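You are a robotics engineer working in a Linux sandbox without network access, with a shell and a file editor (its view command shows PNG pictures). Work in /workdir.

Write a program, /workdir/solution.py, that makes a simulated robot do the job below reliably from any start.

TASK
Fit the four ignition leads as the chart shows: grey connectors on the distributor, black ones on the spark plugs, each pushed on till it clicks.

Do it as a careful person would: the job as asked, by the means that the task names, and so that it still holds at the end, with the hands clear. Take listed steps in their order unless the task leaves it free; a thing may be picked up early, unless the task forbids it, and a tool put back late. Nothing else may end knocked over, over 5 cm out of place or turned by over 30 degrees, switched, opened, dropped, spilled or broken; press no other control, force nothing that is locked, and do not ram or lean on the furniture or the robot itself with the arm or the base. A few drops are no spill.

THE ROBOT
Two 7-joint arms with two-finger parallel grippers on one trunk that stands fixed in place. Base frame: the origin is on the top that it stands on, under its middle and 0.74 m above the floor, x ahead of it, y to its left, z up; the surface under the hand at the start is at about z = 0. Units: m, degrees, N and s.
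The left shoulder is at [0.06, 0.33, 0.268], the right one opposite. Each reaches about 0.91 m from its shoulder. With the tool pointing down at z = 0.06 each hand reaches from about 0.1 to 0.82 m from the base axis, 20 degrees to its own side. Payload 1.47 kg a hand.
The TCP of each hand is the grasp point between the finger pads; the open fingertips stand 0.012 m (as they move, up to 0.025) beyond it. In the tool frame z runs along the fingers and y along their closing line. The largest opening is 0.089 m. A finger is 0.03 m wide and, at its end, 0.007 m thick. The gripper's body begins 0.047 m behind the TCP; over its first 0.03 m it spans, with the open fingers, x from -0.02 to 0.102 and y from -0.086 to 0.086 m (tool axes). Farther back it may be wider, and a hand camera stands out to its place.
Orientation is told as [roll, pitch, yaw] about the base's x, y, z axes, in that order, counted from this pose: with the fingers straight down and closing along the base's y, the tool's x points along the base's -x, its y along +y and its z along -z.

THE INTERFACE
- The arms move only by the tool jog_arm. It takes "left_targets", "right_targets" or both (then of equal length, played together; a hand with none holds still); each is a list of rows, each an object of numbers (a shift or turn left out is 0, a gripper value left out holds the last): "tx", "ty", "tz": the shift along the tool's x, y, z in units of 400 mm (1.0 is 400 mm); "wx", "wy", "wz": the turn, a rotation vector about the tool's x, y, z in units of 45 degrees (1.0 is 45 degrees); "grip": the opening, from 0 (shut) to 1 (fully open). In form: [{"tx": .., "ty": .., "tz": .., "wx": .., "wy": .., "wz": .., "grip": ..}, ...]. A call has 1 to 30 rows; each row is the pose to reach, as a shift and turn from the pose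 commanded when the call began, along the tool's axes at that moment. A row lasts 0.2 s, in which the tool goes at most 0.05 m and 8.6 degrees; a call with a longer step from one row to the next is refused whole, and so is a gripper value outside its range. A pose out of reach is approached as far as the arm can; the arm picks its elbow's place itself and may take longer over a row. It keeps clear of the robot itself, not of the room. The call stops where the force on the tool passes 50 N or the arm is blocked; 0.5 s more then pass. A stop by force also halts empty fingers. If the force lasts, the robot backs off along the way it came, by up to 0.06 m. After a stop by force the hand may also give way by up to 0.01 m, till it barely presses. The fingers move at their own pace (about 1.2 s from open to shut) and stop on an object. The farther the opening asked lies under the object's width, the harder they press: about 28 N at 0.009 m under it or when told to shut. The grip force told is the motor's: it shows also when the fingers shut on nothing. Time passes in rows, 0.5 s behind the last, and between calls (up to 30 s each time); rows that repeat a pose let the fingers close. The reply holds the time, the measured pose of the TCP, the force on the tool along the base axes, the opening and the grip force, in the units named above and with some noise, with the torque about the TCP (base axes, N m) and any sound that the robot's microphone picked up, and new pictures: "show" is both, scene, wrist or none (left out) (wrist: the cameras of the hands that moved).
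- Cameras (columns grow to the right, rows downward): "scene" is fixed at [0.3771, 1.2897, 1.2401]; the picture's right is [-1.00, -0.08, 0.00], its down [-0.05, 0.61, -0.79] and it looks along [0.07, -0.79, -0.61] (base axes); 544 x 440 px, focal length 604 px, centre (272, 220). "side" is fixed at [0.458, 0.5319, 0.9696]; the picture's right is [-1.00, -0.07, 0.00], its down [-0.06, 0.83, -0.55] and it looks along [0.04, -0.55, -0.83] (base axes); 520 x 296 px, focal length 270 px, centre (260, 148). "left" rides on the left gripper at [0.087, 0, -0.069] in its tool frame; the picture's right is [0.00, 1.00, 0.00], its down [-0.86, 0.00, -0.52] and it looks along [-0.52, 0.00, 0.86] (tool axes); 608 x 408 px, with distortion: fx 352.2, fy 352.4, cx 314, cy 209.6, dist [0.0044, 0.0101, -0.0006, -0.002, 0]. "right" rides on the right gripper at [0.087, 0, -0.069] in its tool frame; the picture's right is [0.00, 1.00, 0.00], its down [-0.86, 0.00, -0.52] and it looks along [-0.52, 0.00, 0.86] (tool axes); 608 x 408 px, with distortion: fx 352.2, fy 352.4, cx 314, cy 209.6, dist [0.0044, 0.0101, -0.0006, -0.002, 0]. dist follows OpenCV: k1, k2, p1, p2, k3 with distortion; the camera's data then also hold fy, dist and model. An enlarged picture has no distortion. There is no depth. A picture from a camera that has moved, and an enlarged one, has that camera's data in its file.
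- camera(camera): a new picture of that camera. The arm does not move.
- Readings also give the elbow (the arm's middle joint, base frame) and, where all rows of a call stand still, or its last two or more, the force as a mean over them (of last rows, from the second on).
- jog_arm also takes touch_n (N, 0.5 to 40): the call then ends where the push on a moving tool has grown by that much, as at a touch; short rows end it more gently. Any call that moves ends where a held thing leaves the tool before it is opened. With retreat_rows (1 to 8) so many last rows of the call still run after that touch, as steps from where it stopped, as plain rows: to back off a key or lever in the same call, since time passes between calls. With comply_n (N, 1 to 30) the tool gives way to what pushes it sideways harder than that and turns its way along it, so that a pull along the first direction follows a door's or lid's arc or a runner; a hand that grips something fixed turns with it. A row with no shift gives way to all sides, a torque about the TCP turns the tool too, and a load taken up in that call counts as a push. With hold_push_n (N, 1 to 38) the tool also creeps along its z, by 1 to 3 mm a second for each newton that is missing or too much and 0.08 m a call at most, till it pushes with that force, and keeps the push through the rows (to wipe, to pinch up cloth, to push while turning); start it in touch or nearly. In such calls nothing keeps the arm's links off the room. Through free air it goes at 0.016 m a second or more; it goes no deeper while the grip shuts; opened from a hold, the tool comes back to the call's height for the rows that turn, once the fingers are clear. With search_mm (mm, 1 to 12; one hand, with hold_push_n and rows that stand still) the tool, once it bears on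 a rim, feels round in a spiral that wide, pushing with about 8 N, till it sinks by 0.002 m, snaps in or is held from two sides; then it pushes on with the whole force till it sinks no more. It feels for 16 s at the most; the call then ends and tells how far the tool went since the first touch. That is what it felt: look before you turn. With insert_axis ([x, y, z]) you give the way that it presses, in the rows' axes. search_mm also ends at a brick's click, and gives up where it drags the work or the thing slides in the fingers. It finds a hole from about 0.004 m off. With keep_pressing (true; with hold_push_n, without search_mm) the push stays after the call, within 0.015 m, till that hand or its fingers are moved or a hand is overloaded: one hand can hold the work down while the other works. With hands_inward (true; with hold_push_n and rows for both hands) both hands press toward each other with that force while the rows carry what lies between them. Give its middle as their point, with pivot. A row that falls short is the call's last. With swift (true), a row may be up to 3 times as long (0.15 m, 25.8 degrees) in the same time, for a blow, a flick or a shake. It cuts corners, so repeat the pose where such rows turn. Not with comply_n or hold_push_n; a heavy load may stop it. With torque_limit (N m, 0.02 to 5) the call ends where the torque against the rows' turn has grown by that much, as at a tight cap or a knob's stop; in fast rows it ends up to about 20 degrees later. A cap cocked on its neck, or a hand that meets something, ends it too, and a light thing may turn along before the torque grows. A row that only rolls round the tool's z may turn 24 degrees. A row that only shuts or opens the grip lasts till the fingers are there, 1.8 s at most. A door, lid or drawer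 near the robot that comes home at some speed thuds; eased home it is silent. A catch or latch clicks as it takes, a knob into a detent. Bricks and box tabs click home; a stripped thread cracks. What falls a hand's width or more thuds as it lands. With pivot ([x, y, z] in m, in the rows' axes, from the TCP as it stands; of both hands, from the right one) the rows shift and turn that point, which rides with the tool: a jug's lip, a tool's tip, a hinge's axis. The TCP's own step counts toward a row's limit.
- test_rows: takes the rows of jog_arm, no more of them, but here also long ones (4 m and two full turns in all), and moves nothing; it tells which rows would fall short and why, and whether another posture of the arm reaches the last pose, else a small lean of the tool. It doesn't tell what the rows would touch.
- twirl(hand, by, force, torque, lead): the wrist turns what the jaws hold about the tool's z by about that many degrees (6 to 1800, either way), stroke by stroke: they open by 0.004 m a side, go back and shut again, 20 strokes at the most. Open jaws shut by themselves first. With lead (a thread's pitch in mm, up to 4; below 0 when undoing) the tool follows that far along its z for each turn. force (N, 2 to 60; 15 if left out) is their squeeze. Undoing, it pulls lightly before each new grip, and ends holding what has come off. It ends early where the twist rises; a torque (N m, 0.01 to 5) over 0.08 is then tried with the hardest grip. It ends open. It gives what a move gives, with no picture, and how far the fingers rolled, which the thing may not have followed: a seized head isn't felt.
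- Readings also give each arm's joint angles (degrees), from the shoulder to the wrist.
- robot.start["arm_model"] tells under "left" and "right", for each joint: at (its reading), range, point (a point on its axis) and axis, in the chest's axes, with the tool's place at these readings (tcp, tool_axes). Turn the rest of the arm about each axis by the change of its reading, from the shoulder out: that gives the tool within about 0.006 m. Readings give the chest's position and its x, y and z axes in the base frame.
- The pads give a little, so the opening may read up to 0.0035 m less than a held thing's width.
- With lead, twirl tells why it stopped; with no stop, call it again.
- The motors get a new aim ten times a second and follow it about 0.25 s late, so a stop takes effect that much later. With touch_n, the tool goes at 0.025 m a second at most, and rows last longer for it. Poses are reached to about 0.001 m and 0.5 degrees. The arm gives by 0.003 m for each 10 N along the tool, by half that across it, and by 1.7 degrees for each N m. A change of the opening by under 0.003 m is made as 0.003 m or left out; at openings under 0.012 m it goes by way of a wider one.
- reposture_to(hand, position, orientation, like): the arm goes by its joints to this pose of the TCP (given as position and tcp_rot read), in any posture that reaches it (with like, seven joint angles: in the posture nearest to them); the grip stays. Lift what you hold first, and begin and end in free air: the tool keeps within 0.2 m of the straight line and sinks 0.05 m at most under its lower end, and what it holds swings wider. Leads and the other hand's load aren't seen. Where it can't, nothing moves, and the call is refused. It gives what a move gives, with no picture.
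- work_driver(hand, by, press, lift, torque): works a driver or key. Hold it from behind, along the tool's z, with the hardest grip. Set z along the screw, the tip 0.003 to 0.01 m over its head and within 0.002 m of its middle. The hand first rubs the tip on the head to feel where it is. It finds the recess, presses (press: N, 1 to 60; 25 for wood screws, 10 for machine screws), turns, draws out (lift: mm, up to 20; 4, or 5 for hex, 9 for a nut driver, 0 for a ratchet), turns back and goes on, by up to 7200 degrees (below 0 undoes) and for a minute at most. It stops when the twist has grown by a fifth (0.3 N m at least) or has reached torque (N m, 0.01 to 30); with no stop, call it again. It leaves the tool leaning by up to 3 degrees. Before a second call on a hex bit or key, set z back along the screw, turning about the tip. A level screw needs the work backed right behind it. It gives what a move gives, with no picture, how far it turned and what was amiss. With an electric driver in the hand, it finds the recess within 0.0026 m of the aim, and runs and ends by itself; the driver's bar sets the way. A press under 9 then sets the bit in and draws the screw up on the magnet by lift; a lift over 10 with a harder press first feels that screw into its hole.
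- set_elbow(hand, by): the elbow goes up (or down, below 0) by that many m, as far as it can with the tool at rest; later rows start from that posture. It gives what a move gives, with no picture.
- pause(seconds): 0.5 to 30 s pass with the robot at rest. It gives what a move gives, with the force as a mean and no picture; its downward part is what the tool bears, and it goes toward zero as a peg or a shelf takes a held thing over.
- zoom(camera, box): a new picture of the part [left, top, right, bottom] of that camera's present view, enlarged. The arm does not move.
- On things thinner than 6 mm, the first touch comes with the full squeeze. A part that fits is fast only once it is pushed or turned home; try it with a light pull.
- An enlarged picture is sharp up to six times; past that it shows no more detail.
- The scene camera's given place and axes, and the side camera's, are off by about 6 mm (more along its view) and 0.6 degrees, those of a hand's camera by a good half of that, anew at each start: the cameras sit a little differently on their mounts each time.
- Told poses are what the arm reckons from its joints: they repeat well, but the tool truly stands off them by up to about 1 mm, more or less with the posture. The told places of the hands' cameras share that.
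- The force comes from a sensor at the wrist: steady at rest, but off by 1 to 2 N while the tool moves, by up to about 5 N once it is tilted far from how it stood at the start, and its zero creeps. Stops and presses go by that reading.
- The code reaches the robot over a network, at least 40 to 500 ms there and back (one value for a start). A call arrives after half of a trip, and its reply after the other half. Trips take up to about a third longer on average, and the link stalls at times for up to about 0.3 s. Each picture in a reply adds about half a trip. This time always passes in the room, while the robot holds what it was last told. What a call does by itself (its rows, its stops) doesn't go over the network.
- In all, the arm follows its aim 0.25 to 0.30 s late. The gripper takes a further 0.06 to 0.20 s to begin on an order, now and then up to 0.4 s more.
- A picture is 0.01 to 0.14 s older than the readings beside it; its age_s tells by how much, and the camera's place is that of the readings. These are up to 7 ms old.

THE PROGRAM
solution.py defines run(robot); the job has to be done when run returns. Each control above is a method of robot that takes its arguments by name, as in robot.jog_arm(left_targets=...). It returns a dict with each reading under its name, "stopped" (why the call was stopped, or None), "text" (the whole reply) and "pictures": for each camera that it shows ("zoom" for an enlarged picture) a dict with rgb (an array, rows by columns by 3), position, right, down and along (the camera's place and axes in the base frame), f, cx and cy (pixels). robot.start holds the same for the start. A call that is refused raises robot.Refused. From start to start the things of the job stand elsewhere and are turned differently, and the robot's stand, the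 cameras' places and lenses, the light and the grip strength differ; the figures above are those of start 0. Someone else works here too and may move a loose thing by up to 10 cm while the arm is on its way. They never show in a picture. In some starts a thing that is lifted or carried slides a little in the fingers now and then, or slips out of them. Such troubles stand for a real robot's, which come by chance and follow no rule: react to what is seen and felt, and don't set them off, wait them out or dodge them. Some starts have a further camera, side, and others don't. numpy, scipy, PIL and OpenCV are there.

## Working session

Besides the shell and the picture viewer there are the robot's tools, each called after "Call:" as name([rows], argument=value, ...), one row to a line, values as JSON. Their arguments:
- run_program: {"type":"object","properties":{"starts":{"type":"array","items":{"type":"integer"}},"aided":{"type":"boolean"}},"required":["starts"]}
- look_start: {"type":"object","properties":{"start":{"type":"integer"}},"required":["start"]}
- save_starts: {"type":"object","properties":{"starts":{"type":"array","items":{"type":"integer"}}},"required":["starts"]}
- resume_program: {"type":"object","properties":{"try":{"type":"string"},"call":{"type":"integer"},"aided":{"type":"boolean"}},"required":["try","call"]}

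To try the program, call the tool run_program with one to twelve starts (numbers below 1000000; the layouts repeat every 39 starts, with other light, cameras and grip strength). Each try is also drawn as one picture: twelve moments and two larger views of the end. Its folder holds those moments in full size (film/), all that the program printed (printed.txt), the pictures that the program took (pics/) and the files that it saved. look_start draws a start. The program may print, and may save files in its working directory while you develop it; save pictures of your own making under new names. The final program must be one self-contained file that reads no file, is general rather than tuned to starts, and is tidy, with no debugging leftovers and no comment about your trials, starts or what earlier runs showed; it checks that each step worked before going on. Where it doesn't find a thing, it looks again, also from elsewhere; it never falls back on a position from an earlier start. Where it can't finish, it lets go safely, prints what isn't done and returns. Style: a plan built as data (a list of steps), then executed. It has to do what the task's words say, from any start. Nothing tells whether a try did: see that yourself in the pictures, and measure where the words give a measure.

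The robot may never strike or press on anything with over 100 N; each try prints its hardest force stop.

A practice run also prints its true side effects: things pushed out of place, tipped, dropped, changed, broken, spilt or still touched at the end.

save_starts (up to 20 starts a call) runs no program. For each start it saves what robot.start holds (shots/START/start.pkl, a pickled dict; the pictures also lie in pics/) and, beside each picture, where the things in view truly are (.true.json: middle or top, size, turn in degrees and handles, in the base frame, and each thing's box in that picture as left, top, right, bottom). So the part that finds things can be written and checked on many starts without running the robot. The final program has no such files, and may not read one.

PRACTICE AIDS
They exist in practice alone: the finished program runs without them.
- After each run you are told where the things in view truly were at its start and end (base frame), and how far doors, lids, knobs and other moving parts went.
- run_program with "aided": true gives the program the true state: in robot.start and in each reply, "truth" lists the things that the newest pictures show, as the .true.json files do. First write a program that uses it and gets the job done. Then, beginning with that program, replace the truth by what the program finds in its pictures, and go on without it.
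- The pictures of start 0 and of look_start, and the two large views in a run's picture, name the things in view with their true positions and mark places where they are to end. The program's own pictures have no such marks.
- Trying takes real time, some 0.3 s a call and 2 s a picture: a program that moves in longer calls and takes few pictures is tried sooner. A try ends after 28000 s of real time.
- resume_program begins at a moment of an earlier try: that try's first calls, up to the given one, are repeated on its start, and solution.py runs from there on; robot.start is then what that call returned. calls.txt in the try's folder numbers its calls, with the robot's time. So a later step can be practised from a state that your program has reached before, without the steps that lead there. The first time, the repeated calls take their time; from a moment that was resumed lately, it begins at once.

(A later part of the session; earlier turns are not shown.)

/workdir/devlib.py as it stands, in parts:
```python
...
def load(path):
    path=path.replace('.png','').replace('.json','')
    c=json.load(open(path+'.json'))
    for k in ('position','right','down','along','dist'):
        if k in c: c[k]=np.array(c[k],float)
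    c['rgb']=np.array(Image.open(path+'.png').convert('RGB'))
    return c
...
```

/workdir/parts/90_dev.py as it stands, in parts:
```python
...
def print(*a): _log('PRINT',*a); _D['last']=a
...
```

```bash
cd /workdir && cat parts/90_dev.py dev.py kin.py t9.py; ls runs | tail -20; ls runs/018_start49 | head -20; ls runs/018_start49/pics | head -20; head -20 runs/018_start49/calls.txt
```

```text
# ======== DEV ONLY
import json as _json, pickle as _pickle
np.set_printoptions(precision=3,suppress=True,linewidth=200)
_D=dict(n=0,truth=[],f=None,pics=[],job=None,clock=0)
def _log(*a):
    if _D['f'] is None: _D['f']=open('log.txt','w')
    _D['f'].write(f"[{_D['n']} {_D['clock']:.0f}s] "+' '.join(map(str,a))+'\n'); _D['f'].flush()
def _taxis(t): return level(t['yaw']-90)*np.sin(np.radians(t['tilt']))+UP*np.cos(np.radians(t['tilt']))
def _err(m,tool=None):
    if m is None: return 'none'
    T=[t for t in _D['truth'] if 'conn' in t['name'] and m.kind.name in t['name']]
    s=f"{m.kind.name} {m.score:.2f} at {_D['job'].rough.local(m.centre)}"
    if not T: return s
    t=min(T,key=lambda t:np.linalg.norm(t['centre']-m.centre)); d=(m.centre-t['centre'])*1000; a=_taxis(t); a=a*np.sign(a@m.axis)
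    s+=f" err {np.linalg.norm(d):.1f}mm {np.degrees(np.arccos(min(1,a@m.axis))):.1f}deg"
    mouth=d-1000*m.kind.half*(m.axis-a)
    return s+f" mouth along {mouth@a:.1f} across {np.linalg.norm(mouth-a*(mouth@a)):.1f} z {mouth[2]:.1f}"
class _Spy:
    def __init__(s,r): s.r=r; s.start=r.start; s.Refused=r.Refused
    def __getattr__(s,k):
        f=getattr(s.r,k)
        def g(**kw):
            _D['n']+=1
            try: r=f(**kw)
            except s.Refused as e: _log('REFUSED',k,e); raise
            _D['clock']=r.get('clock',_D['clock'])
            if r.get('pictures'): _D['truth']=r.get('truth') or []; _D['pics'].append((_D['n'],kw,_D['truth'],{h:(r.get(h+'_position'),r.get(h+'_tcp_rot')) for h in OTHER}))
            L=[l[:150] for l in r['text'].split('\n') if 'short by' in l or 'heard' in l]
            if r.get('stopped') or L: _log('   ',k,r.get('stopped'),L[:2],*([r.get(h+'_joint angles') for h in OTHER] if 'short by' in r['text'] and k=='jog_arm' else []))
            return r
        return g
def _wrap(name,after):
    f=getattr(Job,name); static=isinstance(Job.__dict__[name],staticmethod)
    def g(self,*a,**k):
        try: out=f(*a,**k) if static else f(self,*a,**k)
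        except Trouble as e: _log(name,'TROUBLE',e); raise
        after(self,out,*a); return out
    setattr(Job,name,g)
_hs=lambda j,h:f"{h} hold {j.holds[h].centre*1000} pitch {np.degrees(np.arctan2(-j.holds[h].axis[2],j.holds[h].axis[0])):.1f} w {j.rig.width(h)}"
_wrap('survey',lambda j,o,h,*a:_log('survey',h,j.engines[h].origin,round(j.engines[h].heading,2),j.optics[h]))
_wrap('first_feasible',lambda j,o,gs:_log('grasp',len(gs),o and (round(o.cost,2),o.hand,o.roll,round(o.opening,4),_err(o.spot))))
_wrap('confirm',lambda j,o,*a:_log('confirm',_err(o)))
_wrap('close_on',lambda j,o,h,*a:_log('closed',_hs(j,h)))
_wrap('see_hanging',lambda j,o,h,s,*a:_log('hanging',_err(o),'off',(o.centre-s)*1000,'axis',o.axis))
_wrap('measure_hold',lambda j,o,h:_log('inhand',f'moved {o*1000:.1f}',_hs(j,h),_err(j.held(h))))
for _n in('pick','take','present','bring_in_front','plug_in','park'): _wrap(_n,lambda *a:None)
_push=Job.push
def _dev_push(j,hand,touching,outward,patient):
    go=j.rig.go; L=[]; F=[]
    def spy(*a,**k):
        o=go(*a,**k); f=j.rig.force(hand)-(F[0] if F else 0)
        if not F: F.append(f0[0] if f0 else j.rig.force(hand)); f=f-F[0]
        if f@outward>3: L.append(f"{(touching[0]-j.rig.pose(hand)[0])@outward*1000:.1f}:{f@outward:.0f},{f@j.rough.u:.0f},{f[2]:.0f}")
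        return o
    f0=[]; jg=j.go
    def spy2(*a,**k): jg(*a,**k); f0.append(j.rig.force(hand))
    j.rig.go=spy; j.go=spy2
    try: o=_push(j,hand,touching,outward,patient)
    finally: del j.rig.go, j.go
    _log('PUSH',hand,o,' '.join(L)); return o
Job.push=_dev_push
_init=Job.__init__
def _dev_init(j,r): _init(j,r); _D['job']=j
Job.__init__=_dev_init
_run=run
def print(*a): _log('PRINT',*a); _D['last']=a
def run(robot):
    import builtins
    try: _run(_Spy(robot))
    finally:
        j=_D['job']; builtins.print(str(_D.get('last'))[:90])
        _pickle.dump(dict(pics=_D['pics'],optics=j.optics,engines={h:(*e.origin,e.heading) for h,e in j.engines.items()}),open('dev.pkl','wb'))
import glob,json,sys,os,time
from PIL import Image
for f in sorted(glob.glob('/workdir/parts/[1-5]*.py')): exec(open(f).read())
np.set_printoptions(precision=3,suppress=True,linewidth=170)
def npz(path):
    d=np.load(path,allow_pickle=True); return {k:(d[k] if d[k].ndim else d[k].item()) for k in d.files}
def taxis(t): return level(t['yaw']-90)*np.sin(np.radians(t['tilt']))+UP*np.cos(np.radians(t['tilt']))
def grid(ims,cols,out='v/a.png'):
    H=max(i.shape[0] for i in ims);W=max(i.shape[1] for i in ims)
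    ims=[np.pad(i if i.ndim==3 else np.dstack([i]*3),((0,H-i.shape[0]),(0,W-i.shape[1]),(0,0))) for i in ims]
    while len(ims)%cols: ims.append(ims[0]*0)
    Image.fromarray(np.vstack([np.hstack(ims[k:k+cols]) for k in range(0,len(ims),cols)]).astype(np.uint8)).save(out)
RUNS=sorted(glob.glob('/workdir/runs/017_*'))
import pickle
class Run:
    def __init__(s,pat):
        s.d=sorted(glob.glob('/workdir/runs/'+pat))[-1]; s.D=pickle.load(open(s.d+'/dev.pkl','rb')); s.P={p[0]:p for p in s.D['pics']}
        s.E={h:Frame(*v) for h,v in s.D['engines'].items()}
    def pic(s,n):
        f=glob.glob(s.d+f'/pics/{n:03d}_*.png')[0]; c=json.load(open(f[:-3]+'json')); c['rgb']=np.array(Image.open(f).convert('RGB'))
        return Picture(c,*s.D['optics'].get(f.split('_')[-1][:-4],()))
    def truth(s,n,kind=''): return [t for t in s.P[n][2] if 'conn' in t['name'] and kind in t['name']]
    def pose(s,n,h):
        p,r=s.P[n][3][h]; return np.array(p),Rotation.from_euler('xyz',r,degrees=True).as_matrix()@np.diag([-1.,1,-1])
def draw(p,m,held=False,half=70,k=3,im=None):
    M=Matcher(m.kind,[p],held); q=M.placer(p,m.centre[None],m.axis[None])(M.outline)[0]; c=p.project(m.centre).round().astype(int)
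    o=cv2.getRectSubPix(p.rgb,(2*half+1,2*half+1),(float(c[0]),float(c[1]))); o=cv2.resize((255*(o/255.)**.7).astype(np.uint8),None,fx=k,fy=k,interpolation=cv2.INTER_CUBIC)
    for x in (q-c+half+.5)*k-.5: cv2.circle(o,tuple(x.round().astype(int)),1,(0,255,0),-1)
    return o
import numpy as np
from scipy.spatial.transform import Rotation as Rot
class Arm:
    def __init__(s,start,h):
        m=start['arm_model'][h]; c=np.array(start['chest position'])
        s.at=np.array(m['at']); s.range=np.array(m['range']); s.point=np.array(m['point'])+c
        s.axis=np.array(m['axis']); s.axis/=np.linalg.norm(s.axis,axis=1)[:,None]
        s.tcp=np.array(m['tcp'])+c; s.R=np.array(m['tool_axes']).T
    def fk(s,q):
        R=np.eye(3); t=np.zeros(3); P=[]; A=[]
        Rs=Rot.from_rotvec(s.axis*np.radians(np.array(q)-s.at)[:,None]).as_matrix()
        for i in range(7):
            P.append(R@s.point[i]+t); A.append(R@s.axis[i])
            t=t+R@(s.point[i]-Rs[i]@s.point[i]); R=R@Rs[i]
        return R@s.tcp+t,R@s.R,np.array(P),np.array(A)
    def ik(s,p,R,q,iters=40,rest=None):
        q=np.array(q,float)
        for k in range(iters):
            p1,R1,P,A=s.fk(q)
            e=np.r_[p-p1,0.3*Rot.from_matrix(R@R1.T).as_rotvec()]
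            if np.linalg.norm(e)<3e-4 and (rest is None or k>8): break
            J=np.vstack([np.cross(A,p1-P).T,0.3*A.T])
            Ji=J.T@np.linalg.inv(J@J.T+2e-4*np.eye(6))
            dq=Ji@e
            if rest is not None and k<iters-8: dq+=(np.eye(7)-Ji@J)@(0.3*np.radians(rest-q)*np.array([0,0,1,0,0.3,0,0]))
            dq*=min(1,0.4/np.abs(dq).max())
            q=np.clip(q+np.degrees(dq),s.range[:,0]+3,s.range[:,1]-3); q[3]=max(q[3],18)
        return q,np.linalg.norm(e)
from dev import *
R=Run('018_start39'); print(sorted(R.P)); print(os.listdir(R.d+'/pics')[:5])
for n in sorted(R.P):
    T=[t for t in R.truth(n) if t['centre'][2]>.18]
    if T and 150<n<220: print(n,[(t['name'][:6],t['centre'],t['yaw'],t['tilt']) for t in T])
ims=[R.pic(n).rgb for n in (154,156,158,161,163,165,168,213,215,217,259,262)]
grid(ims,3)
015_start1
015_start10
015_start4
016_start10
016_start4
017_start39
017_start40
017_start41
017_start42
017_start43
017_start44
017_start45
017_start46
017_start47
017_start48
017_start49
017_start50
018_start39
018_start43
018_start49
calls.txt
dev.pkl
film
film.png
log.txt
pics
printed.txt
solution.py
000_left.json
000_left.png
000_right.json
000_right.png
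000_scene.json
000_scene.png
000_side.json
000_side.png
005_scene.json
005_scene.png
006_right.json
006_right.png
007_left.json
007_left.png
008_side.json
008_side.png
013_right.json
013_right.png
016_right.json
016_right.png
1 1.2 s jog_arm
2 6.5 s reposture_to
3 10.1 s reposture_to
4 10.2 s camera
5 10.5 s camera
6 10.7 s camera
7 11.0 s camera
8 17.9 s jog_arm
9 19.4 s reposture_to
10 22.3 s jog_arm
11 22.4 s camera
12 24.8 s jog_arm
13 25.0 s camera
14 28.4 s jog_arm
15 28.5 s camera
16 32.4 s jog_arm
17 33.3 s reposture_to
18 37.0 s jog_arm
19 37.1 s camera
20 39.3 s jog_arm
```

```bash
cd /workdir && awk '{print $4}' runs/018_start49/calls.txt | sort | uniq -c; tail -3 runs/018_start49/calls.txt; ls runs/018_start49/pics | tail -4; cat runs/018_start49/log.txt | cut -c1-260; cat runs/018_start49/printed.txt
```

```text
     66 camera
    311 jog_arm
     17 reposture_to
     21 test_rows
413 738.7 s camera
414 741.7 s jog_arm
415 743.5 s reposture_to
459_right.json
459_right.png
461_right.json
461_right.png
[17 33s] survey right [ 0.47  -0.025 -0.   ] 45.24 (array([ 0.001,  0.002,  0.003, -0.008,  0.01 ,  0.004]), array([ 4.856, -0.21 ,  0.361], dtype=float32))
[25 48s] survey left [ 0.469 -0.025 -0.   ] 45.23 (array([ 0.   , -0.   ,  0.002,  0.005, -0.003,  0.003]), array([ 4.924, -0.193,  0.333], dtype=float32))
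[31 56s] grasp 95 (0.08, 'right', 0, 0.034, 'grey 0.92 at [-0.189  0.31   0.01 ] err 0.7mm 0.8deg mouth along 0.2 across 0.4 z 0.0')
[34 60s] grasp 15 (0.14, 'right', 0, 0.034, 'grey 0.86 at [-0.189  0.312  0.01 ] err 0.5mm 1.2deg mouth along -0.3 across 0.9 z 0.0')
[37 64s] confirm grey 0.76 at [-0.189  0.312  0.01 ] err 1.0mm 2.1deg mouth along -0.5 across 1.6 z 0.0
[40 70s] closed right hold [-3.088 -0.    21.237] pitch 20.0 w 0.0179
[42 83s]     jog_arm None ['heard: thud']
[50 96s] hanging black 1.05 at [0.01  0.3   0.219] err 1.2mm 19.2deg mouth along 1.4 across 11.0 z -0.3 off [ 0.231  0.198 -1.219] axis [ 0.39  -0.1    0.915]
[55 103s] closed left hold [-3.071  0.     9.774] pitch 7.8 w 0.0168
[59 114s] inhand moved 1.6 right hold [-3.669 -0.    20.673] pitch 17.7 w 0.0199 grey 0.97 at [ 0.032 -0.001  0.048] err 1.3mm 2.3deg mouth along -1.2 across 0.7 z 0.5
[68 126s]     jog_arm None ['heard: snap']
[68 126s] PUSH right True 4.6:3,-0,-1 7.1:4,0,-0 8.8:8,0,-3 9.7:11,-1,-3 10.9:15,-0,-5 13.9:13,-0,-2
[77 146s] inhand moved 0.8 left hold [-3.143 -0.     9.691] pitch 6.4 w 0.0183 black 1.02 at [0.001 0.12  0.15 ] err 1.4mm 0.6deg mouth along -1.3 across 0.2 z 0.2
[94 168s]     jog_arm None ['heard: snap']
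[94 168s] PUSH left True 12.4:6,1,0 13.4:9,0,0 18.5:6,-1,-1 19.4:9,1,0 20.1:13,-1,-0 20.6:16,1,1 21.0:19,-0,-2 21.3:22,1,-0 21.5:24,1,-1 22.0:28,2,0 26.7:23,-3,-3
[104 188s]     test_rows None ['left hand would fall short: row 1, 2, 3 (row 1: the arm would meet the other arm; short by 0.156 m and 20.0 degrees; another posture of the arm reache']
[105 188s]     test_rows None ['left hand would fall short: row 1, 2, 3 (row 1: the arm would meet the other arm; short by 0.136 m and 18.0 degrees; no clear posture reaches the last']
[106 188s]     test_rows None ['left hand would fall short: row 1, 2, 3 (row 1: the arm would meet the other arm; short by 0.147 m and 19.0 degrees; no clear posture reaches the last']
[107 188s]     test_rows None ['left hand would fall short: row 1, 2, 3 (row 1: the arm would meet the other arm; short by 0.113 m and 15.0 degrees; another posture of the arm reache']
[108 188s]     test_rows None ['left hand would fall short: row 1, 2, 3 (row 1: the arm would meet the other arm; short by 0.147 m and 21.0 degrees; another posture of the arm reache']
[109 188s] grasp 110 (3.99, 'right', 0, 0.021, 'cable 1.00 at [-0.061  0.274  0.004]')
[112 193s] grasp 45 (4.05, 'right', 0, 0.021, 'cable 1.00 at [-0.062  0.274  0.004]')
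[115 197s] confirm cable 1.00 at [-0.062  0.274  0.004]
[118 203s] closed right hold [ 0.163  0.    22.3  ] pitch -0.1 w 0.0059
[128 228s] hanging black 0.97 at [-0.057  0.304  0.222] err 4.1mm 33.9deg mouth along 6.0 across 20.3 z -0.8 off [-50.304 -44.956   2.386] axis [ 0.382 -0.001  0.924]
[135 238s] hanging black 0.99 at [0.011 0.301 0.219] err 4.5mm 33.6deg mouth along 3.4 across 20.6 z -3.0 off [ 0.272  1.068 -0.933] axis [ 0.387 -0.013  0.922]
[140 245s] closed left hold [-2.911 -0.     9.233] pitch 7.8 w 0.016
[155 277s] hanging grey 0.77 at [0.013 0.286 0.267] err 1.6mm 16.6deg mouth along -0.6 across 5.4 z -1.4 off [12.306 -7.673 16.55 ] axis [0.437 0.006 0.899]
[160 283s] closed right hold [-3.429  0.    18.938] pitch 20.0 w 0.0195
[164 293s] inhand moved 1.3 right hold [-2.885  0.    19.484] pitch 21.8 w 0.0215 grey 1.14 at [0.032 0.028 0.075] err 0.9mm 3.1deg mouth along -0.8 across 0.7 z 0.5
[174 306s]     jog_arm None ['heard: snap']
[174 306s] PUSH right True 3.8:4,-0,-1 5.3:8,-0,-1 8.1:9,-0,-2 9.0:13,0,-4 9.7:16,-0,-4 10.5:18,-1,-4 13.6:15,-0,-1
[183 327s] inhand moved 0.4 left hold [-2.714  0.     9.46 ] pitch 6.6 w 0.0172 black 1.03 at [0.002 0.041 0.15 ] err 3.4mm 2.0deg mouth along -3.2 across 0.6 z -0.2
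[202 351s]     jog_arm None ['heard: snap']
[202 351s] PUSH left True 15.1:5,-1,-1 15.7:8,-2,-1 16.4:12,1,-1 22.3:8,0,-1 22.4:11,0,-2 22.8:15,-0,-1 23.0:17,-1,-1 23.4:20,1,-1 23.5:21,-0,-2 23.8:23,-0,-2 24.2:26,2,1 29.1:23,-1,-0
[211 372s] grasp 0 None
[214 377s]     test_rows None ['right hand would fall short: row 1, 2 (row 1: the arm is stretched; short by 0.019 m and 6.0 degrees; another posture of the arm reaches the last pose']
[215 377s] grasp 80 (0.81, 'right', -10, 0.034, 'grey 0.86 at [-0.051 -0.437  0.01 ] err 0.5mm 0.0deg mouth along -0.4 across 0.3 z 0.0')
[218 381s]     test_rows None ['right hand would fall short: row 1 (row 1: the arm is stretched; short by 0.021 m and 5.0 degrees; another posture of the arm reaches the last pose)']
[219 381s] grasp 15 (0.86, 'right', -10, 0.034, 'grey 0.80 at [-0.052 -0.437  0.01 ] err 1.1mm 0.3deg mouth along -0.9 across 0.5 z 0.0')
[222 386s] confirm grey 0.69 at [-0.052 -0.437  0.01 ] err 1.1mm 1.2deg mouth along -1.1 across 0.3 z 0.0
[225 391s] closed right hold [-1.378 -0.    24.84 ] pitch 20.1 w 0.0191
[236 426s] hanging black 1.06 at [0.013 0.301 0.224] err 1.2mm 16.6deg mouth along 1.6 across 9.7 z 0.2 off [1.402 2.952 4.31 ] axis [ 0.391 -0.1    0.915]
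[241 433s] closed left hold [-2.781 -0.     9.236] pitch 7.9 w 0.0164
[246 445s] inhand moved 0.9 right hold [-1.347 -0.    24.868] pitch 17.5 w 0.0207 grey 1.11 at [ 0.032 -0.028  0.075] err 1.2mm 2.5deg mouth along -1.2 across 1.0 z 0.5
[258 460s]     jog_arm None ['heard: snap']
[258 460s] PUSH right True 4.4:4,-0,0 7.5:4,-1,-1 8.7:8,-1,-1 10.0:14,0,-2 10.8:16,-1,-2 11.0:20,-1,-2 12.0:24,-0,-4 12.9:24,0,-3 14.6:26,0,-3
[267 482s] inhand moved 0.9 left hold [-3.021  0.     8.96 ] pitch 6.8 w 0.0179 black 0.98 at [ 0.001 -0.039  0.15 ] err 0.6mm 0.2deg mouth along -0.5 across 0.5 z -0.1
[289 510s]     jog_arm None ['heard: snap']
[289 510s] PUSH left True 12.6:4,1,0 13.1:6,-1,-0 13.5:8,1,0 19.6:5,-1,-0 19.8:9,1,1 20.1:12,1,0 20.6:15,1,0 20.8:16,0,-0 21.0:18,1,0 21.2:20,-2,-1 21.5:22,2,0 21.6:24,1,-0 21.9:26,0,-0 22.3:28,0,-0 22.4:30,0,-1 27.6:27,0,-0
[298 530s] grasp 0 None
[301 536s] grasp 25 (np.float64(4.59), 'right', 0, np.float64(0.019), 'cable 1.00 at [ 0.021 -0.225  0.004]')
[304 539s] grasp 30 (np.float64(4.66), 'right', 0, np.float64(0.017), 'cable 1.00 at [ 0.02  -0.225  0.004]')
[307 543s] confirm cable 1.00 at [ 0.02  -0.225  0.004]
[310 549s] closed right hold [-0.075 -0.    21.9  ] pitch 0.1 w 0.0055
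[321 584s] hanging black 0.87 at [-0.07   0.316  0.23 ] err 2.7mm 34.5deg mouth along 6.4 across 19.4 z 0.5 off [-67.844 -45.895  10.488] axis [0.38  0.017 0.925]
[328 593s] hanging black 1.01 at [0.013 0.302 0.218] err 3.2mm 32.7deg mouth along 4.9 across 19.4 z -0.7 off [ 0.811  3.881 -1.702] axis [ 0.381 -0.032  0.924]
[333 600s] closed left hold [-2.928 -0.     9.545] pitch 7.8 w 0.016
[348 633s] hanging grey 0.77 at [0.008 0.288 0.266] err 1.4mm 16.6deg mouth along -0.3 across 5.2 z -1.1 off [ 6.597 -9.81  15.888] axis [ 0.448 -0.008  0.894]
[353 639s] closed right hold [-3.457  0.    18.918] pitch 19.9 w 0.0195
[357 649s] inhand moved 1.2 right hold [-3.02   0.    19.358] pitch 21.5 w 0.0211 grey 1.16 at [0.032 0.    0.103] err 0.9mm 3.8deg mouth along -0.6 across 0.8 z 0.3
[367 662s]     jog_arm None ['heard: snap']
[367 662s] PUSH right True 3.9:5,-0,-1 6.9:4,-1,-0 8.1:9,-1,-2 9.5:14,-1,-4 10.0:16,-1,-4 12.2:14,-0,-2 13.4:16,-0,-3
[377 684s] inhand moved 1.7 left hold [-3.564  0.     8.815] pitch 6.3 w 0.0175 black 0.96 at [ 0.001 -0.119  0.151] err 2.8mm 2.1deg mouth along -2.5 across 0.7 z 0.1
[399 712s]     jog_arm None ['heard: snap']
[399 712s] PUSH left True 15.0:4,-0,-0 15.3:6,1,0 16.1:8,1,-0 22.0:6,-0,-1 22.0:8,1,0 22.5:11,1,0 22.7:13,1,0 23.1:15,0,-0 23.3:16,-2,-1 23.4:18,0,-0 23.9:20,1,0 23.9:21,0,0 24.3:24,1,0 24.5:24,0,-0 29.0:23,-0,0
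[406 729s]     jog_arm None ['right hand out of reach, approached as far as the arm can: row 8 (row 8: the arm is stretched; short by 0.009 m and 1.0 degrees)'] [34.1, 53.2, 6.1, 19.2, -8.4, 125.0, -10.5] [-10.6, -20.5, -2.8, 117.3, -1.1, 83.3, -12.9]
[415 744s] PRINT All four leads are fitted.
('All four leads are fitted.',)
```

View /workdir/runs/018_start49/film.png

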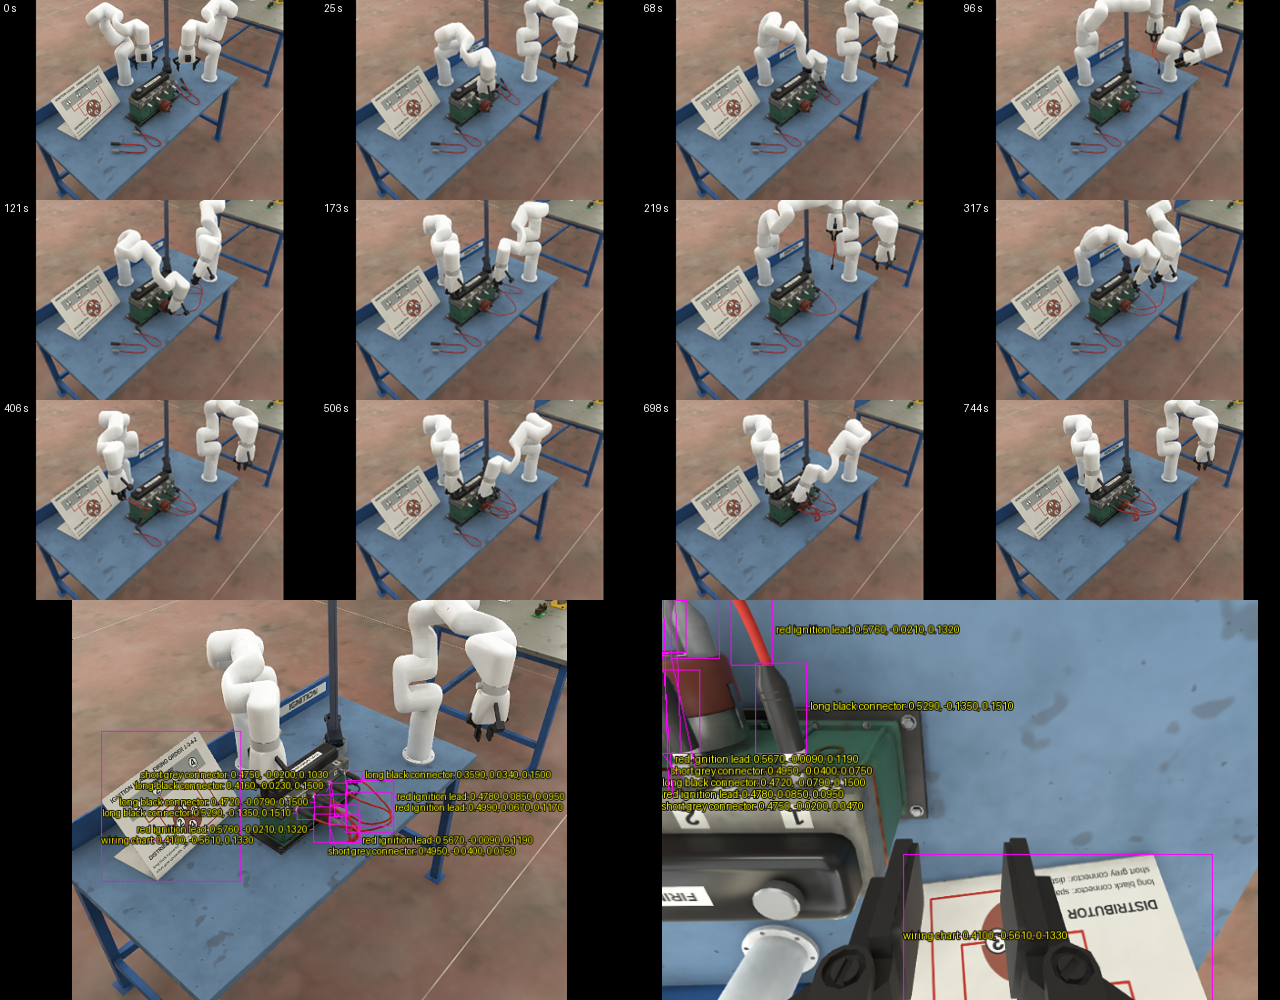

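```bash
cd /workdir && cat > r1.py <<'EOF'
from dev import *
from kin import Arm
S={k:pickle.load(open(f'shots/{k}/start.pkl','rb')) for k in range(39)}
seen={}
for k,s in S.items():
    key=tuple(np.round(np.r_[s['arm_model']['left']['point'][0],s['arm_model']['right']['point'][0],s['chest position']],2))
    seen.setdefault(key,[]).append(k)
print(seen)
print(S[0]['arm_model']['right'])
print(open('eng_tab.py').read()[:1500])
for k in range(39):
    T=json.load(open(glob.glob(f'shots/{k}/pics/*scene.true.json')[0]))
    T=T if isinstance(T,list) else T.get('things',T)
    print(k,[(t['name'][:12],np.round(t.get('centre',t.get('top')),3).tolist(),t.get('yaw')) for t in T if 'conn' not in t['name'] and 'lead' not in t['name']])
EOF
python r1.py
```

```text
{(np.float64(0.06), np.float64(0.33), np.float64(0.0), np.float64(0.06), np.float64(-0.33), np.float64(0.0), np.float64(-0.0), np.float64(-0.0), np.float64(0.27)): [0, 1, 2, 3, 4, 5, 6, 7, 8, 9, 10, 11, 12, 13, 14, 15, 16, 17, 18, 19, 20, 21, 22, 23, 24, 25, 26, 27, 28, 29, 30, 31, 32, 33, 34, 35, 36, 37, 38]}
{'at': [67.39, -39.29, -25.78, 115.21, -16.3, 100.7, -136.16], 'range': [[-175.0, 175.0], [-116.0, 118.0], [-175.0, 175.0], [-3.0, 181.0], [-175.0, 175.0], [-95.0, 178.0], [-175.0, 175.0]], 'point': [[0.06, -0.33, 0.0], [0.06, -0.33, 0.0], [-0.0113, -0.5013, 0.2268], [0.0238, -0.4763, 0.2567], [0.2718, -0.2687, 0.3936], [0.2718, -0.2687, 0.3936], [0.3267, -0.2161, 0.2967]], 'axis': [[0.0, 0.0, 1.0], [-0.9232, 0.3844, 0.0], [-0.2434, -0.5846, 0.7739], [-0.7019, 0.6569, 0.2754], [0.7093, 0.6799, 0.1862], [-0.6919, 0.722, -0.0004], [0.0007, 0.0001, -1.0]], 'slides': [False, False, False, False, False, False, False], 'tcp': [0.3268, -0.2161, 0.1469], 'tool_axes': [[-1.0, 0.0009, -0.0007], [0.0009, 1.0, 0.0001], [0.0007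, 0.0001, -1.0]]}
ENGINES={'0': {'pose': [0.501, -0.064, 45], 'conn': [[0.686, -0.481], [0.643, -0.444], [0.613, -0.209], [0.576, -0.166], [0.195, -0.049], [0.128, -0.038], [0.109, 0.054], [0.09, 0.071]]}, '1': {'pose': [0.463, -0.093, 45], 'conn': [[0.59, -0.474], [0.544, -0.441], [0.625, -0.351], [0.569, -0.338], [0.242, 0.017], [0.186, 0.018]]}, '2': {'pose': [0.479, -0.038, 45], 'conn': [[0.646, -0.402], [0.592, -0.384], [0.625, -0.3], [0.568, -0.298], [0.313, 0.097], [0.262, 0.122], [0.073, 0.123], [0.037, 0.167]]}, '3': {'pose': [0.501, -0.054, 45], 'conn': [[0.754, -0.431], [0.707, -0.399], [0.728, -0.299], [0.683, -0.265], [0.32, 0.08], [0.268, 0.103], [0.125, 0.087], [0.075, 0.113]]}, '4': {'pose': [0.371, -0.306, 0], 'conn': [[0.273, -0.72], [0.257, -0.666], [0.235, -0.613], [0.228, -0.557], [0.346, -0.04], [0.339, 0.016], [0.159, 0.079], [0.18, 0.132]]}, '5': {'pose': [0.461, -0.107, 45], 'conn': [[0.669, -0.48], [0.622, -0.447], [0.635, -0.364], [0.583, -0.341], [0.239, 0.067], [0.194, 0.102], [0.1, -0.025]]}, '6': {'pose': [0.357, -0.309, 0], 'conn': [[0.279, -0.753], [0.27, -0.697], [0.371, -0.608], [0.341, -0.559], [0.251, -0.026], [0.24, 0.029], [0.322, 0.105], [0.316, 0.162]]}, '7': {'pose': [0.468, -0.108, 45], 'conn': [[0.704, -0.46], [0.653, -0.435], [0.608, -0.4], [0.557, -0.374], [0.157, 0.0], [0.092, 0.083], [0.036, 0.095]]}, '8': {'pose': [0.48, -0.108, 45], 'conn': [[0.692, -0.521], [0.651, -0.481], [0.62, -0.386], [0.595, -0.335], [0.29, 0.105], [0.238, 0.128], [0.069
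0 []
1 []
2 [('wiring chart', [0.498, -0.59, 0.133], 139.0)]
3 []
4 [('wiring chart', [0.052, -0.753, 0.133], 98.0)]
5 []
6 []
7 []
8 []
9 []
10 [('wiring chart', [0.41, -0.561, 0.133], 144.0)]
11 [('wiring chart', [0.426, -0.589, 0.133], 155.0)]
12 [('wiring chart', [0.492, -0.641, 0.133], 131.0)]
13 []
14 [('wiring chart', [0.469, -0.488, 0.133], 142.0)]
15 []
16 [('wiring chart', [0.468, -0.551, 0.133], 148.0)]
17 [('wiring chart', [0.454, -0.549, 0.133], 136.0)]
18 []
19 [('wiring chart', [0.477, -0.479, 0.133], 144.0)]
20 []
21 []
22 []
23 []
24 [('wiring chart', [0.62, -0.65, 0.133], 135.0)]
25 []
26 [('wiring chart', [0.453, -0.597, 0.133], 131.0)]
27 []
28 []
29 [('wiring chart', [0.437, -0.622, 0.133], 150.0)]
30 []
31 []
32 []
33 [('wiring chart', [-0.055, -0.711, 0.133], 102.0)]
34 [('wiring chart', [0.532, -0.635, 0.133], 155.0)]
35 [('wiring chart', [0.53, -0.619, 0.133], 132.0)]
36 [('wiring chart', [0.445, -0.614, 0.133], 140.0)]
37 []
38 []
```

```bash
cd /workdir && python - <<'EOF'
import json
E=json.load(open('engines.json'))
for k,v in E.items(): print(k,v if not isinstance(v,dict) else v.get('pose'))
EOF
cat runs/018_start39/log.txt | cut -c1-330 | tail -32; echo; cat runs/018_start43/log.txt | cut -c1-330 | tail -25
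```

```text
0 [0.5005759269863576, -0.06426847177819262, 46.684507609859594]
1 [0.4634479497843719, -0.09310870107728872, 46.180281365794514]
2 [0.4785442059733684, -0.03826829287063927, 43.773858626245044]
3 [0.5010077553710025, -0.05422115351521648, 45.72191512968985]
4 [0.3713806938456799, -0.3060399239171619, 0.03819718634204605]
5 [0.4612715813189479, -0.10673347773030233, 45.72191512968985]
6 [0.3573784710241238, -0.30892661746447964, 1.451493080998091]
7 [0.46788523730218157, -0.10848245239667996, 46.180281365794514]
8 [0.4802108010574743, -0.10795560729909984, 48.09780350451564]
9 [0.4506434835778423, -0.03455559009261891, 47.555380074108484]
10 [0.4184579743524031, -0.0025943046905911264, 67.66997163313465]
11 [0.46822400512707857, -0.09604965300589999, 49.04507034144862]
12 [0.46515162101337126, -0.10533953758459112, 44.76698547113847]
13 [0.510031497200651, -0.1377379490154665, 43.81205581258712]
14 [0.47869199588327976, -0.01626893971278731, 45.6837179433478]
15 [0.4681000468765693, -0.03127146046033983, 46.71504197458327]
16 [0.47374064240760166, -0.022101845525117143, 48.54850691900191]
17 [0.5085109221346961, -0.05774108855982279, 45.6837179433478]
18 [0.5038851195929541, -0.1458988797993722, 44.76698547113847]
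19 [0.4597194317409753, -0.034110857362132235, 47.13521102434589]
20 [0.5358601962919896, -0.1041407277757159, 51.45915590261646]
21 [0.49648473068555427, -0.06527760826311542, 47.631774446792605]
22 [0.45515660889473025, -0.013973078917178368, 54.774648292756865]
23 [0.4641900646984476, -0.10037159927912884, 46.180281365794514]
24 [0.5080718797925974, -0.1373295312345343, 46.180281365794514]
25 [0.46123731393863526, -0.10713141989942801, 45.23301452886153]
26 [0.5396901216935966, -0.09597780551059758, 45.6837179433478]
27 [0.5061464812169244, -0.12307623486423522, 45.225351707243135]
28 [0.5301017708214117, -0.09308908029590221, 45.225351707243135]
29 [0.5077729358572646, -0.0506324310503288, 45.225351707243135]
30 [0.5015205803062898, -0.05199343232236637, 45.19481734251946]
31 [0.525961470839167, -0.10107485975797573, 46.676844788241226]
32 [0.36435224369096914, -0.20144722509142815, 0.42016904976259184]
33 [0.3516341655406736, -0.2938305446178937, 1.451493080998091]
34 [0.5013515729278294, -0.0546088686348455, 46.180281365794514]
35 [0.5308540889203947, -0.08212521384431909, 46.226141373754956]
36 [0.45567264425259413, -0.10036099941242144, 44.270422048691785]
37 [0.4535064016389585, -0.10428970303125479, 46.180281365794514]
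38 [0.45771407234220746, -0.024603874965813375, 47.17340821068794]
39 [0.2564773838362907, -0.23694935480146334, -170.45836623610467]
[193 330s] inhand moved 1.2 right hold [-3.164  0.    19.397] pitch 21.7 w 0.0216 grey 1.05 at [0.032 0.028 0.075] err 1.8mm 1.8deg mouth along 1.2 across 1.8 z 1.8
[204 343s]     jog_arm None ['heard: snap']
[204 343s] PUSH right True 0.9:4,-0,0 2.5:8,-1,-1 5.6:8,-1,-1 6.3:12,-1,-2 6.8:15,-1,-4 7.1:19,-1,-4 7.6:22,-1,-3 8.3:25,-1,-3 11.6:22,-1,-2
[213 364s] inhand moved 2.5 left hold [-2.242 -0.    10.41 ] pitch 1.4 w 0.0172 black 0.90 at [0.003 0.041 0.149] err 4.4mm 3.7deg mouth along -3.0 across 1.2 z -1.0
[215 365s] inhand moved 4.7 left hold [-3.692  0.     8.81 ] pitch -4.2 w 0.0177 black 0.91 at [0.001 0.041 0.151] err 4.8mm 9.5deg mouth along -4.3 across 4.1 z 3.7
[217 366s] inhand moved 0.5 left hold [-3.935 -0.     8.533] pitch -4.4 w 0.0177 black 0.77 at [0.003 0.042 0.15 ] err 4.4mm 9.3deg mouth along -4.0 across 4.6 z 4.0
[244 399s]     jog_arm None ['heard: snap']
[244 399s] PUSH left True 10.3:6,-0,1 10.3:10,0,1 10.3:13,-1,0 18.7:5,-1,3 18.9:9,1,3 19.1:12,-0,2 19.3:14,-2,0 19.9:15,-1,1 20.5:17,-0,1 20.8:19,1,1 21.4:21,-1,-1 22.5:22,0,-1 23.6:23,0,-0 25.1:24,-1,-0 25.8:25,0,-1 26.3:26,-1,-1 26.6:29,2,-0 27.0:30,-0,0 27.3:32,-1,-2 28.3:33,-1,-0 32.0:32,1,0
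[253 419s] grasp 0 None
[256 424s] grasp 60 (0.08, 'right', 0, 0.034, 'grey 0.92 at [-0.029 -0.182  0.01 ] err 0.6mm 0.2deg mouth along 0.1 across 0.5 z 0.0')
[259 427s] grasp 15 (0.13, 'right', 0, 0.034, 'grey 0.87 at [-0.029 -0.182  0.01 ] err 0.6mm 0.9deg mouth along -0.3 across 0.8 z 0.0')
[262 432s] confirm grey 0.79 at [-0.03  -0.182  0.01 ] err 1.4mm 2.0deg mouth along -0.7 across 1.9 z 0.0
[265 437s] closed right hold [-2.69  0.   22.05] pitch 20.0 w 0.018
[276 471s] hanging black 0.93 at [0.011 0.301 0.222] err 1.6mm 19.1deg mouth along 0.8 across 10.1 z -0.3 off [0.034 0.821 2.322] axis [ 0.397 -0.082  0.914]
[281 477s] closed left hold [-2.447 -0.     9.203] pitch 7.9 w 0.0163
[283 484s]     jog_arm None ['right hand out of reach, approached as far as the arm can: row 5 (row 5: joint 3 at its end (1 is at the shoulder); short by 0.014 m and 1.0 degrees)'] [-146.7, -54.5, 164.2, 26.1, 17.4, 122.4, -19.1] [-0.2, -23.8, 25.2, 134.9, 30.5, 54.0, 52.7]
[283 484s] PRINT grey connector on tower 2: the right and left hand did not get there: out of reach
[284 485s]     jog_arm None ['right hand out of reach, approached as far as the arm can: row 1 (row 1: joint 3 at its end (1 is at the shoulder); short by 0.008 m and 0.0 degrees)'] [-148.2, -57.4, 164.9, 20.9, 17.5, 124.5, -19.0] [-0.4, -22.6, 25.9, 133.9, 30.1, 53.5, 53.4]
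[284 485s] PRINT grey connector on tower 2: the right and left hand did not get there: out of reach
[285 486s]     jog_arm None ['right hand out of reach, approached as far as the arm can: row 1 (row 1: joint 3 at its end (1 is at the shoulder); short by 0.008 m and 0.0 degrees)'] [-148.1, -56.7, 164.5, 22.5, 17.4, 123.8, -19.5] [-0.5, -21.9, 26.1, 133.4, 29.9, 53.3, 53.7]
[285 486s] PRINT grey connector on tower 2: the right and left hand did not get there: out of reach
[286 487s]     jog_arm None ['right hand out of reach, approached as far as the arm can: row 1 (row 1: joint 3 at its end (1 is at the shoulder); short by 0.008 m and 0.0 degrees)'] [-148.3, -56.8, 164.3, 22.4, 17.7, 123.8, -19.9] [-0.5, -21.6, 26.3, 133.1, 29.8, 53.2, 53.8]
[286 487s] PRINT grey connector on tower 2: the right and left hand did not get there: out of reach
[287 488s]     jog_arm None ['right hand out of reach, approached as far as the arm can: row 1 (row 1: joint 3 at its end (1 is at the shoulder); short by 0.007 m and 0.0 degrees)'] [-149.3, -59.3, 164.8, 17.7, 18.2, 125.8, -19.4] [-0.8, -20.8, 26.5, 132.1, 29.0, 54.0, 54.5]
[287 488s] PRINT grey connector on tower 2: the right and left hand did not get there: out of reach
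[288 489s]     jog_arm None ['right hand out of reach, approached as far as the arm can: row 1 (row 1: the arm is stretched; short by 0.006 m and 0.0 degrees)'] [-149.7, -59.9, 164.7, 16.6, 18.4, 126.2, -19.4] [-0.7, -21.0, 26.5, 132.5, 29.3, 53.5, 54.3]
[288 489s] PRINT grey connector on tower 2: the right and left hand did not get there: out of reach
[289 490s]     jog_arm None ['right hand out of reach, approached as far as the arm can: row 1 (row 1: the arm is stretched; short by 0.014 m and 1.0 degrees)'] [-147.4, -53.7, 163.6, 28.5, 17.3, 121.1, -21.2] [-0.6, -21.3, 26.6, 132.9, 29.4, 53.0, 54.1]
[289 490s] PRINT grey connector on tower 2: the right and left hand did not get there: out of reach
[290 491s]     jog_arm None ['right hand out of reach, approached as far as the arm can: row 1 (row 1: joint 3 at its end (1 is at the shoulder); short by 0.013 m and 1.0 degrees)'] [-148.7, -55.7, 165.5, 24.7, 16.4, 122.6, -20.5] [-0.7, -21.0, 26.4, 132.4, 29.3, 53.7, 54.2]
[290 491s] PRINT grey connector on tower 2: the right and left hand did not get there: out of reach
[290 491s] PRINT Not done: grey connector on tower 2; black connector on plug 2; grey connector on tower 1; black connector on plug 1; check all connectors

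[110 189s] grasp 15 (0.2, 'right', 0, 0.034, 'grey 0.80 at [-0.205  0.38   0.01 ] err 0.8mm 2.7deg mouth along -0.6 across 1.5 z 0.0')
[113 193s] confirm grey 0.69 at [-0.205  0.379  0.01 ] err 0.7mm 1.2deg mouth along -0.5 across 0.9 z 0.0
[116 198s] closed right hold [-3.12  -0.    21.674] pitch 20.0 w 0.018
[126 224s] hanging black 1.06 at [0.001 0.314 0.219] err 1.7mm 11.9deg mouth along -0.4 across 5.3 z -0.8 off [-8.839 13.506 -0.77 ] axis [ 0.311 -0.108  0.944]
[131 230s] closed left hold [-3.317  0.     9.736] pitch 8.3 w 0.016
[135 239s] inhand moved 1.6 right hold [-3.575  0.    21.202] pitch 17.2 w 0.02 grey 1.07 at [0.032 0.028 0.076] err 0.9mm 2.7deg mouth along -0.8 across 1.3 z 1.3
[146 253s]     jog_arm None ['heard: snap']
[146 253s] PUSH right True 3.6:5,-1,0 4.7:10,0,-2 7.6:10,0,-3 8.3:13,-0,-3 8.8:15,-1,-2 8.9:18,-0,-4 9.9:21,1,-6 13.0:17,-0,-1
[153 270s]     jog_arm None ['left hand out of reach, approached as far as the arm can: row 12 (row 12: the arm is stretched; short by 0.013 m and 1.0 degrees)'] [-25.7, -28.7, -11.8, 126.5, -5.5, 81.6, -35.5] [59.0, 61.3, -16.8, 21.6, 22.2, 101.8, 54.1]
[153 270s] PRINT black connector on plug 3: the left hand did not get there: out of reach
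[154 271s]     jog_arm None ['left hand out of reach, approached as far as the arm can: row 1 (row 1: the arm is stretched; short by 0.013 m and 1.0 degrees)'] [-25.7, -28.6, -11.8, 126.5, -5.5, 81.6, -35.5] [59.1, 61.0, -16.7, 22.0, 22.2, 101.6, 54.2]
[154 271s] PRINT black connector on plug 3: the left hand did not get there: out of reach
[155 272s]     jog_arm None ['left hand out of reach, approached as far as the arm can: row 1 (row 1: the arm is stretched; short by 0.013 m and 1.0 degrees)'] [-25.7, -28.6, -11.8, 126.5, -5.5, 81.6, -35.5] [58.7, 61.8, -16.6, 20.3, 22.3, 102.3, 54.4]
[155 272s] PRINT black connector on plug 3: the left hand did not get there: out of reach
[156 273s]     jog_arm None ['left hand out of reach, approached as far as the arm can: row 1 (row 1: the arm is stretched; short by 0.013 m and 1.0 degrees)'] [-25.7, -28.6, -11.8, 126.5, -5.5, 81.6, -35.5] [58.7, 61.8, -16.6, 20.4, 22.3, 102.3, 54.4]
[156 273s] PRINT black connector on plug 3: the left hand did not get there: out of reach
[157 274s]     jog_arm None ['left hand out of reach, approached as far as the arm can: row 1 (row 1: the arm is stretched; short by 0.013 m and 1.0 degrees)'] [-25.7, -28.6, -11.8, 126.5, -5.5, 81.6, -35.5] [58.8, 61.8, -16.6, 20.4, 22.3, 102.3, 54.5]
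[157 274s] PRINT black connector on plug 3: the left hand did not get there: out of reach
[158 274s]     jog_arm None ['left hand out of reach, approached as far as the arm can: row 1 (row 1: the arm is stretched; short by 0.013 m and 1.0 degrees)'] [-25.7, -28.6, -11.8, 126.5, -5.5, 81.6, -35.5] [58.7, 62.2, -16.6, 19.7, 22.4, 102.6, 54.6]
[158 274s] PRINT black connector on plug 3: the left hand did not get there: out of reach
[159 275s]     jog_arm None ['left hand out of reach, approached as far as the arm can: row 1 (row 1: the arm is stretched; short by 0.013 m and 1.0 degrees)'] [-25.7, -28.6, -11.8, 126.5, -5.5, 81.6, -35.5] [58.6, 62.5, -16.6, 19.2, 22.5, 102.8, 54.7]
[159 275s] PRINT black connector on plug 3: the left hand did not get there: out of reach
[160 276s]     jog_arm None ['left hand out of reach, approached as far as the arm can: row 1 (row 1: the arm is stretched; short by 0.013 m and 1.0 degrees)'] [-25.7, -28.6, -11.8, 126.5, -5.5, 81.6, -35.5] [58.6, 62.5, -16.6, 19.2, 22.5, 102.8, 54.7]
[160 276s] PRINT black connector on plug 3: the left hand did not get there: out of reach
[160 276s] PRINT Not done: black connector on plug 3; grey connector on tower 2; black connector on plug 2; grey connector on tower 1; black connector on plug 1; check all connectors
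```

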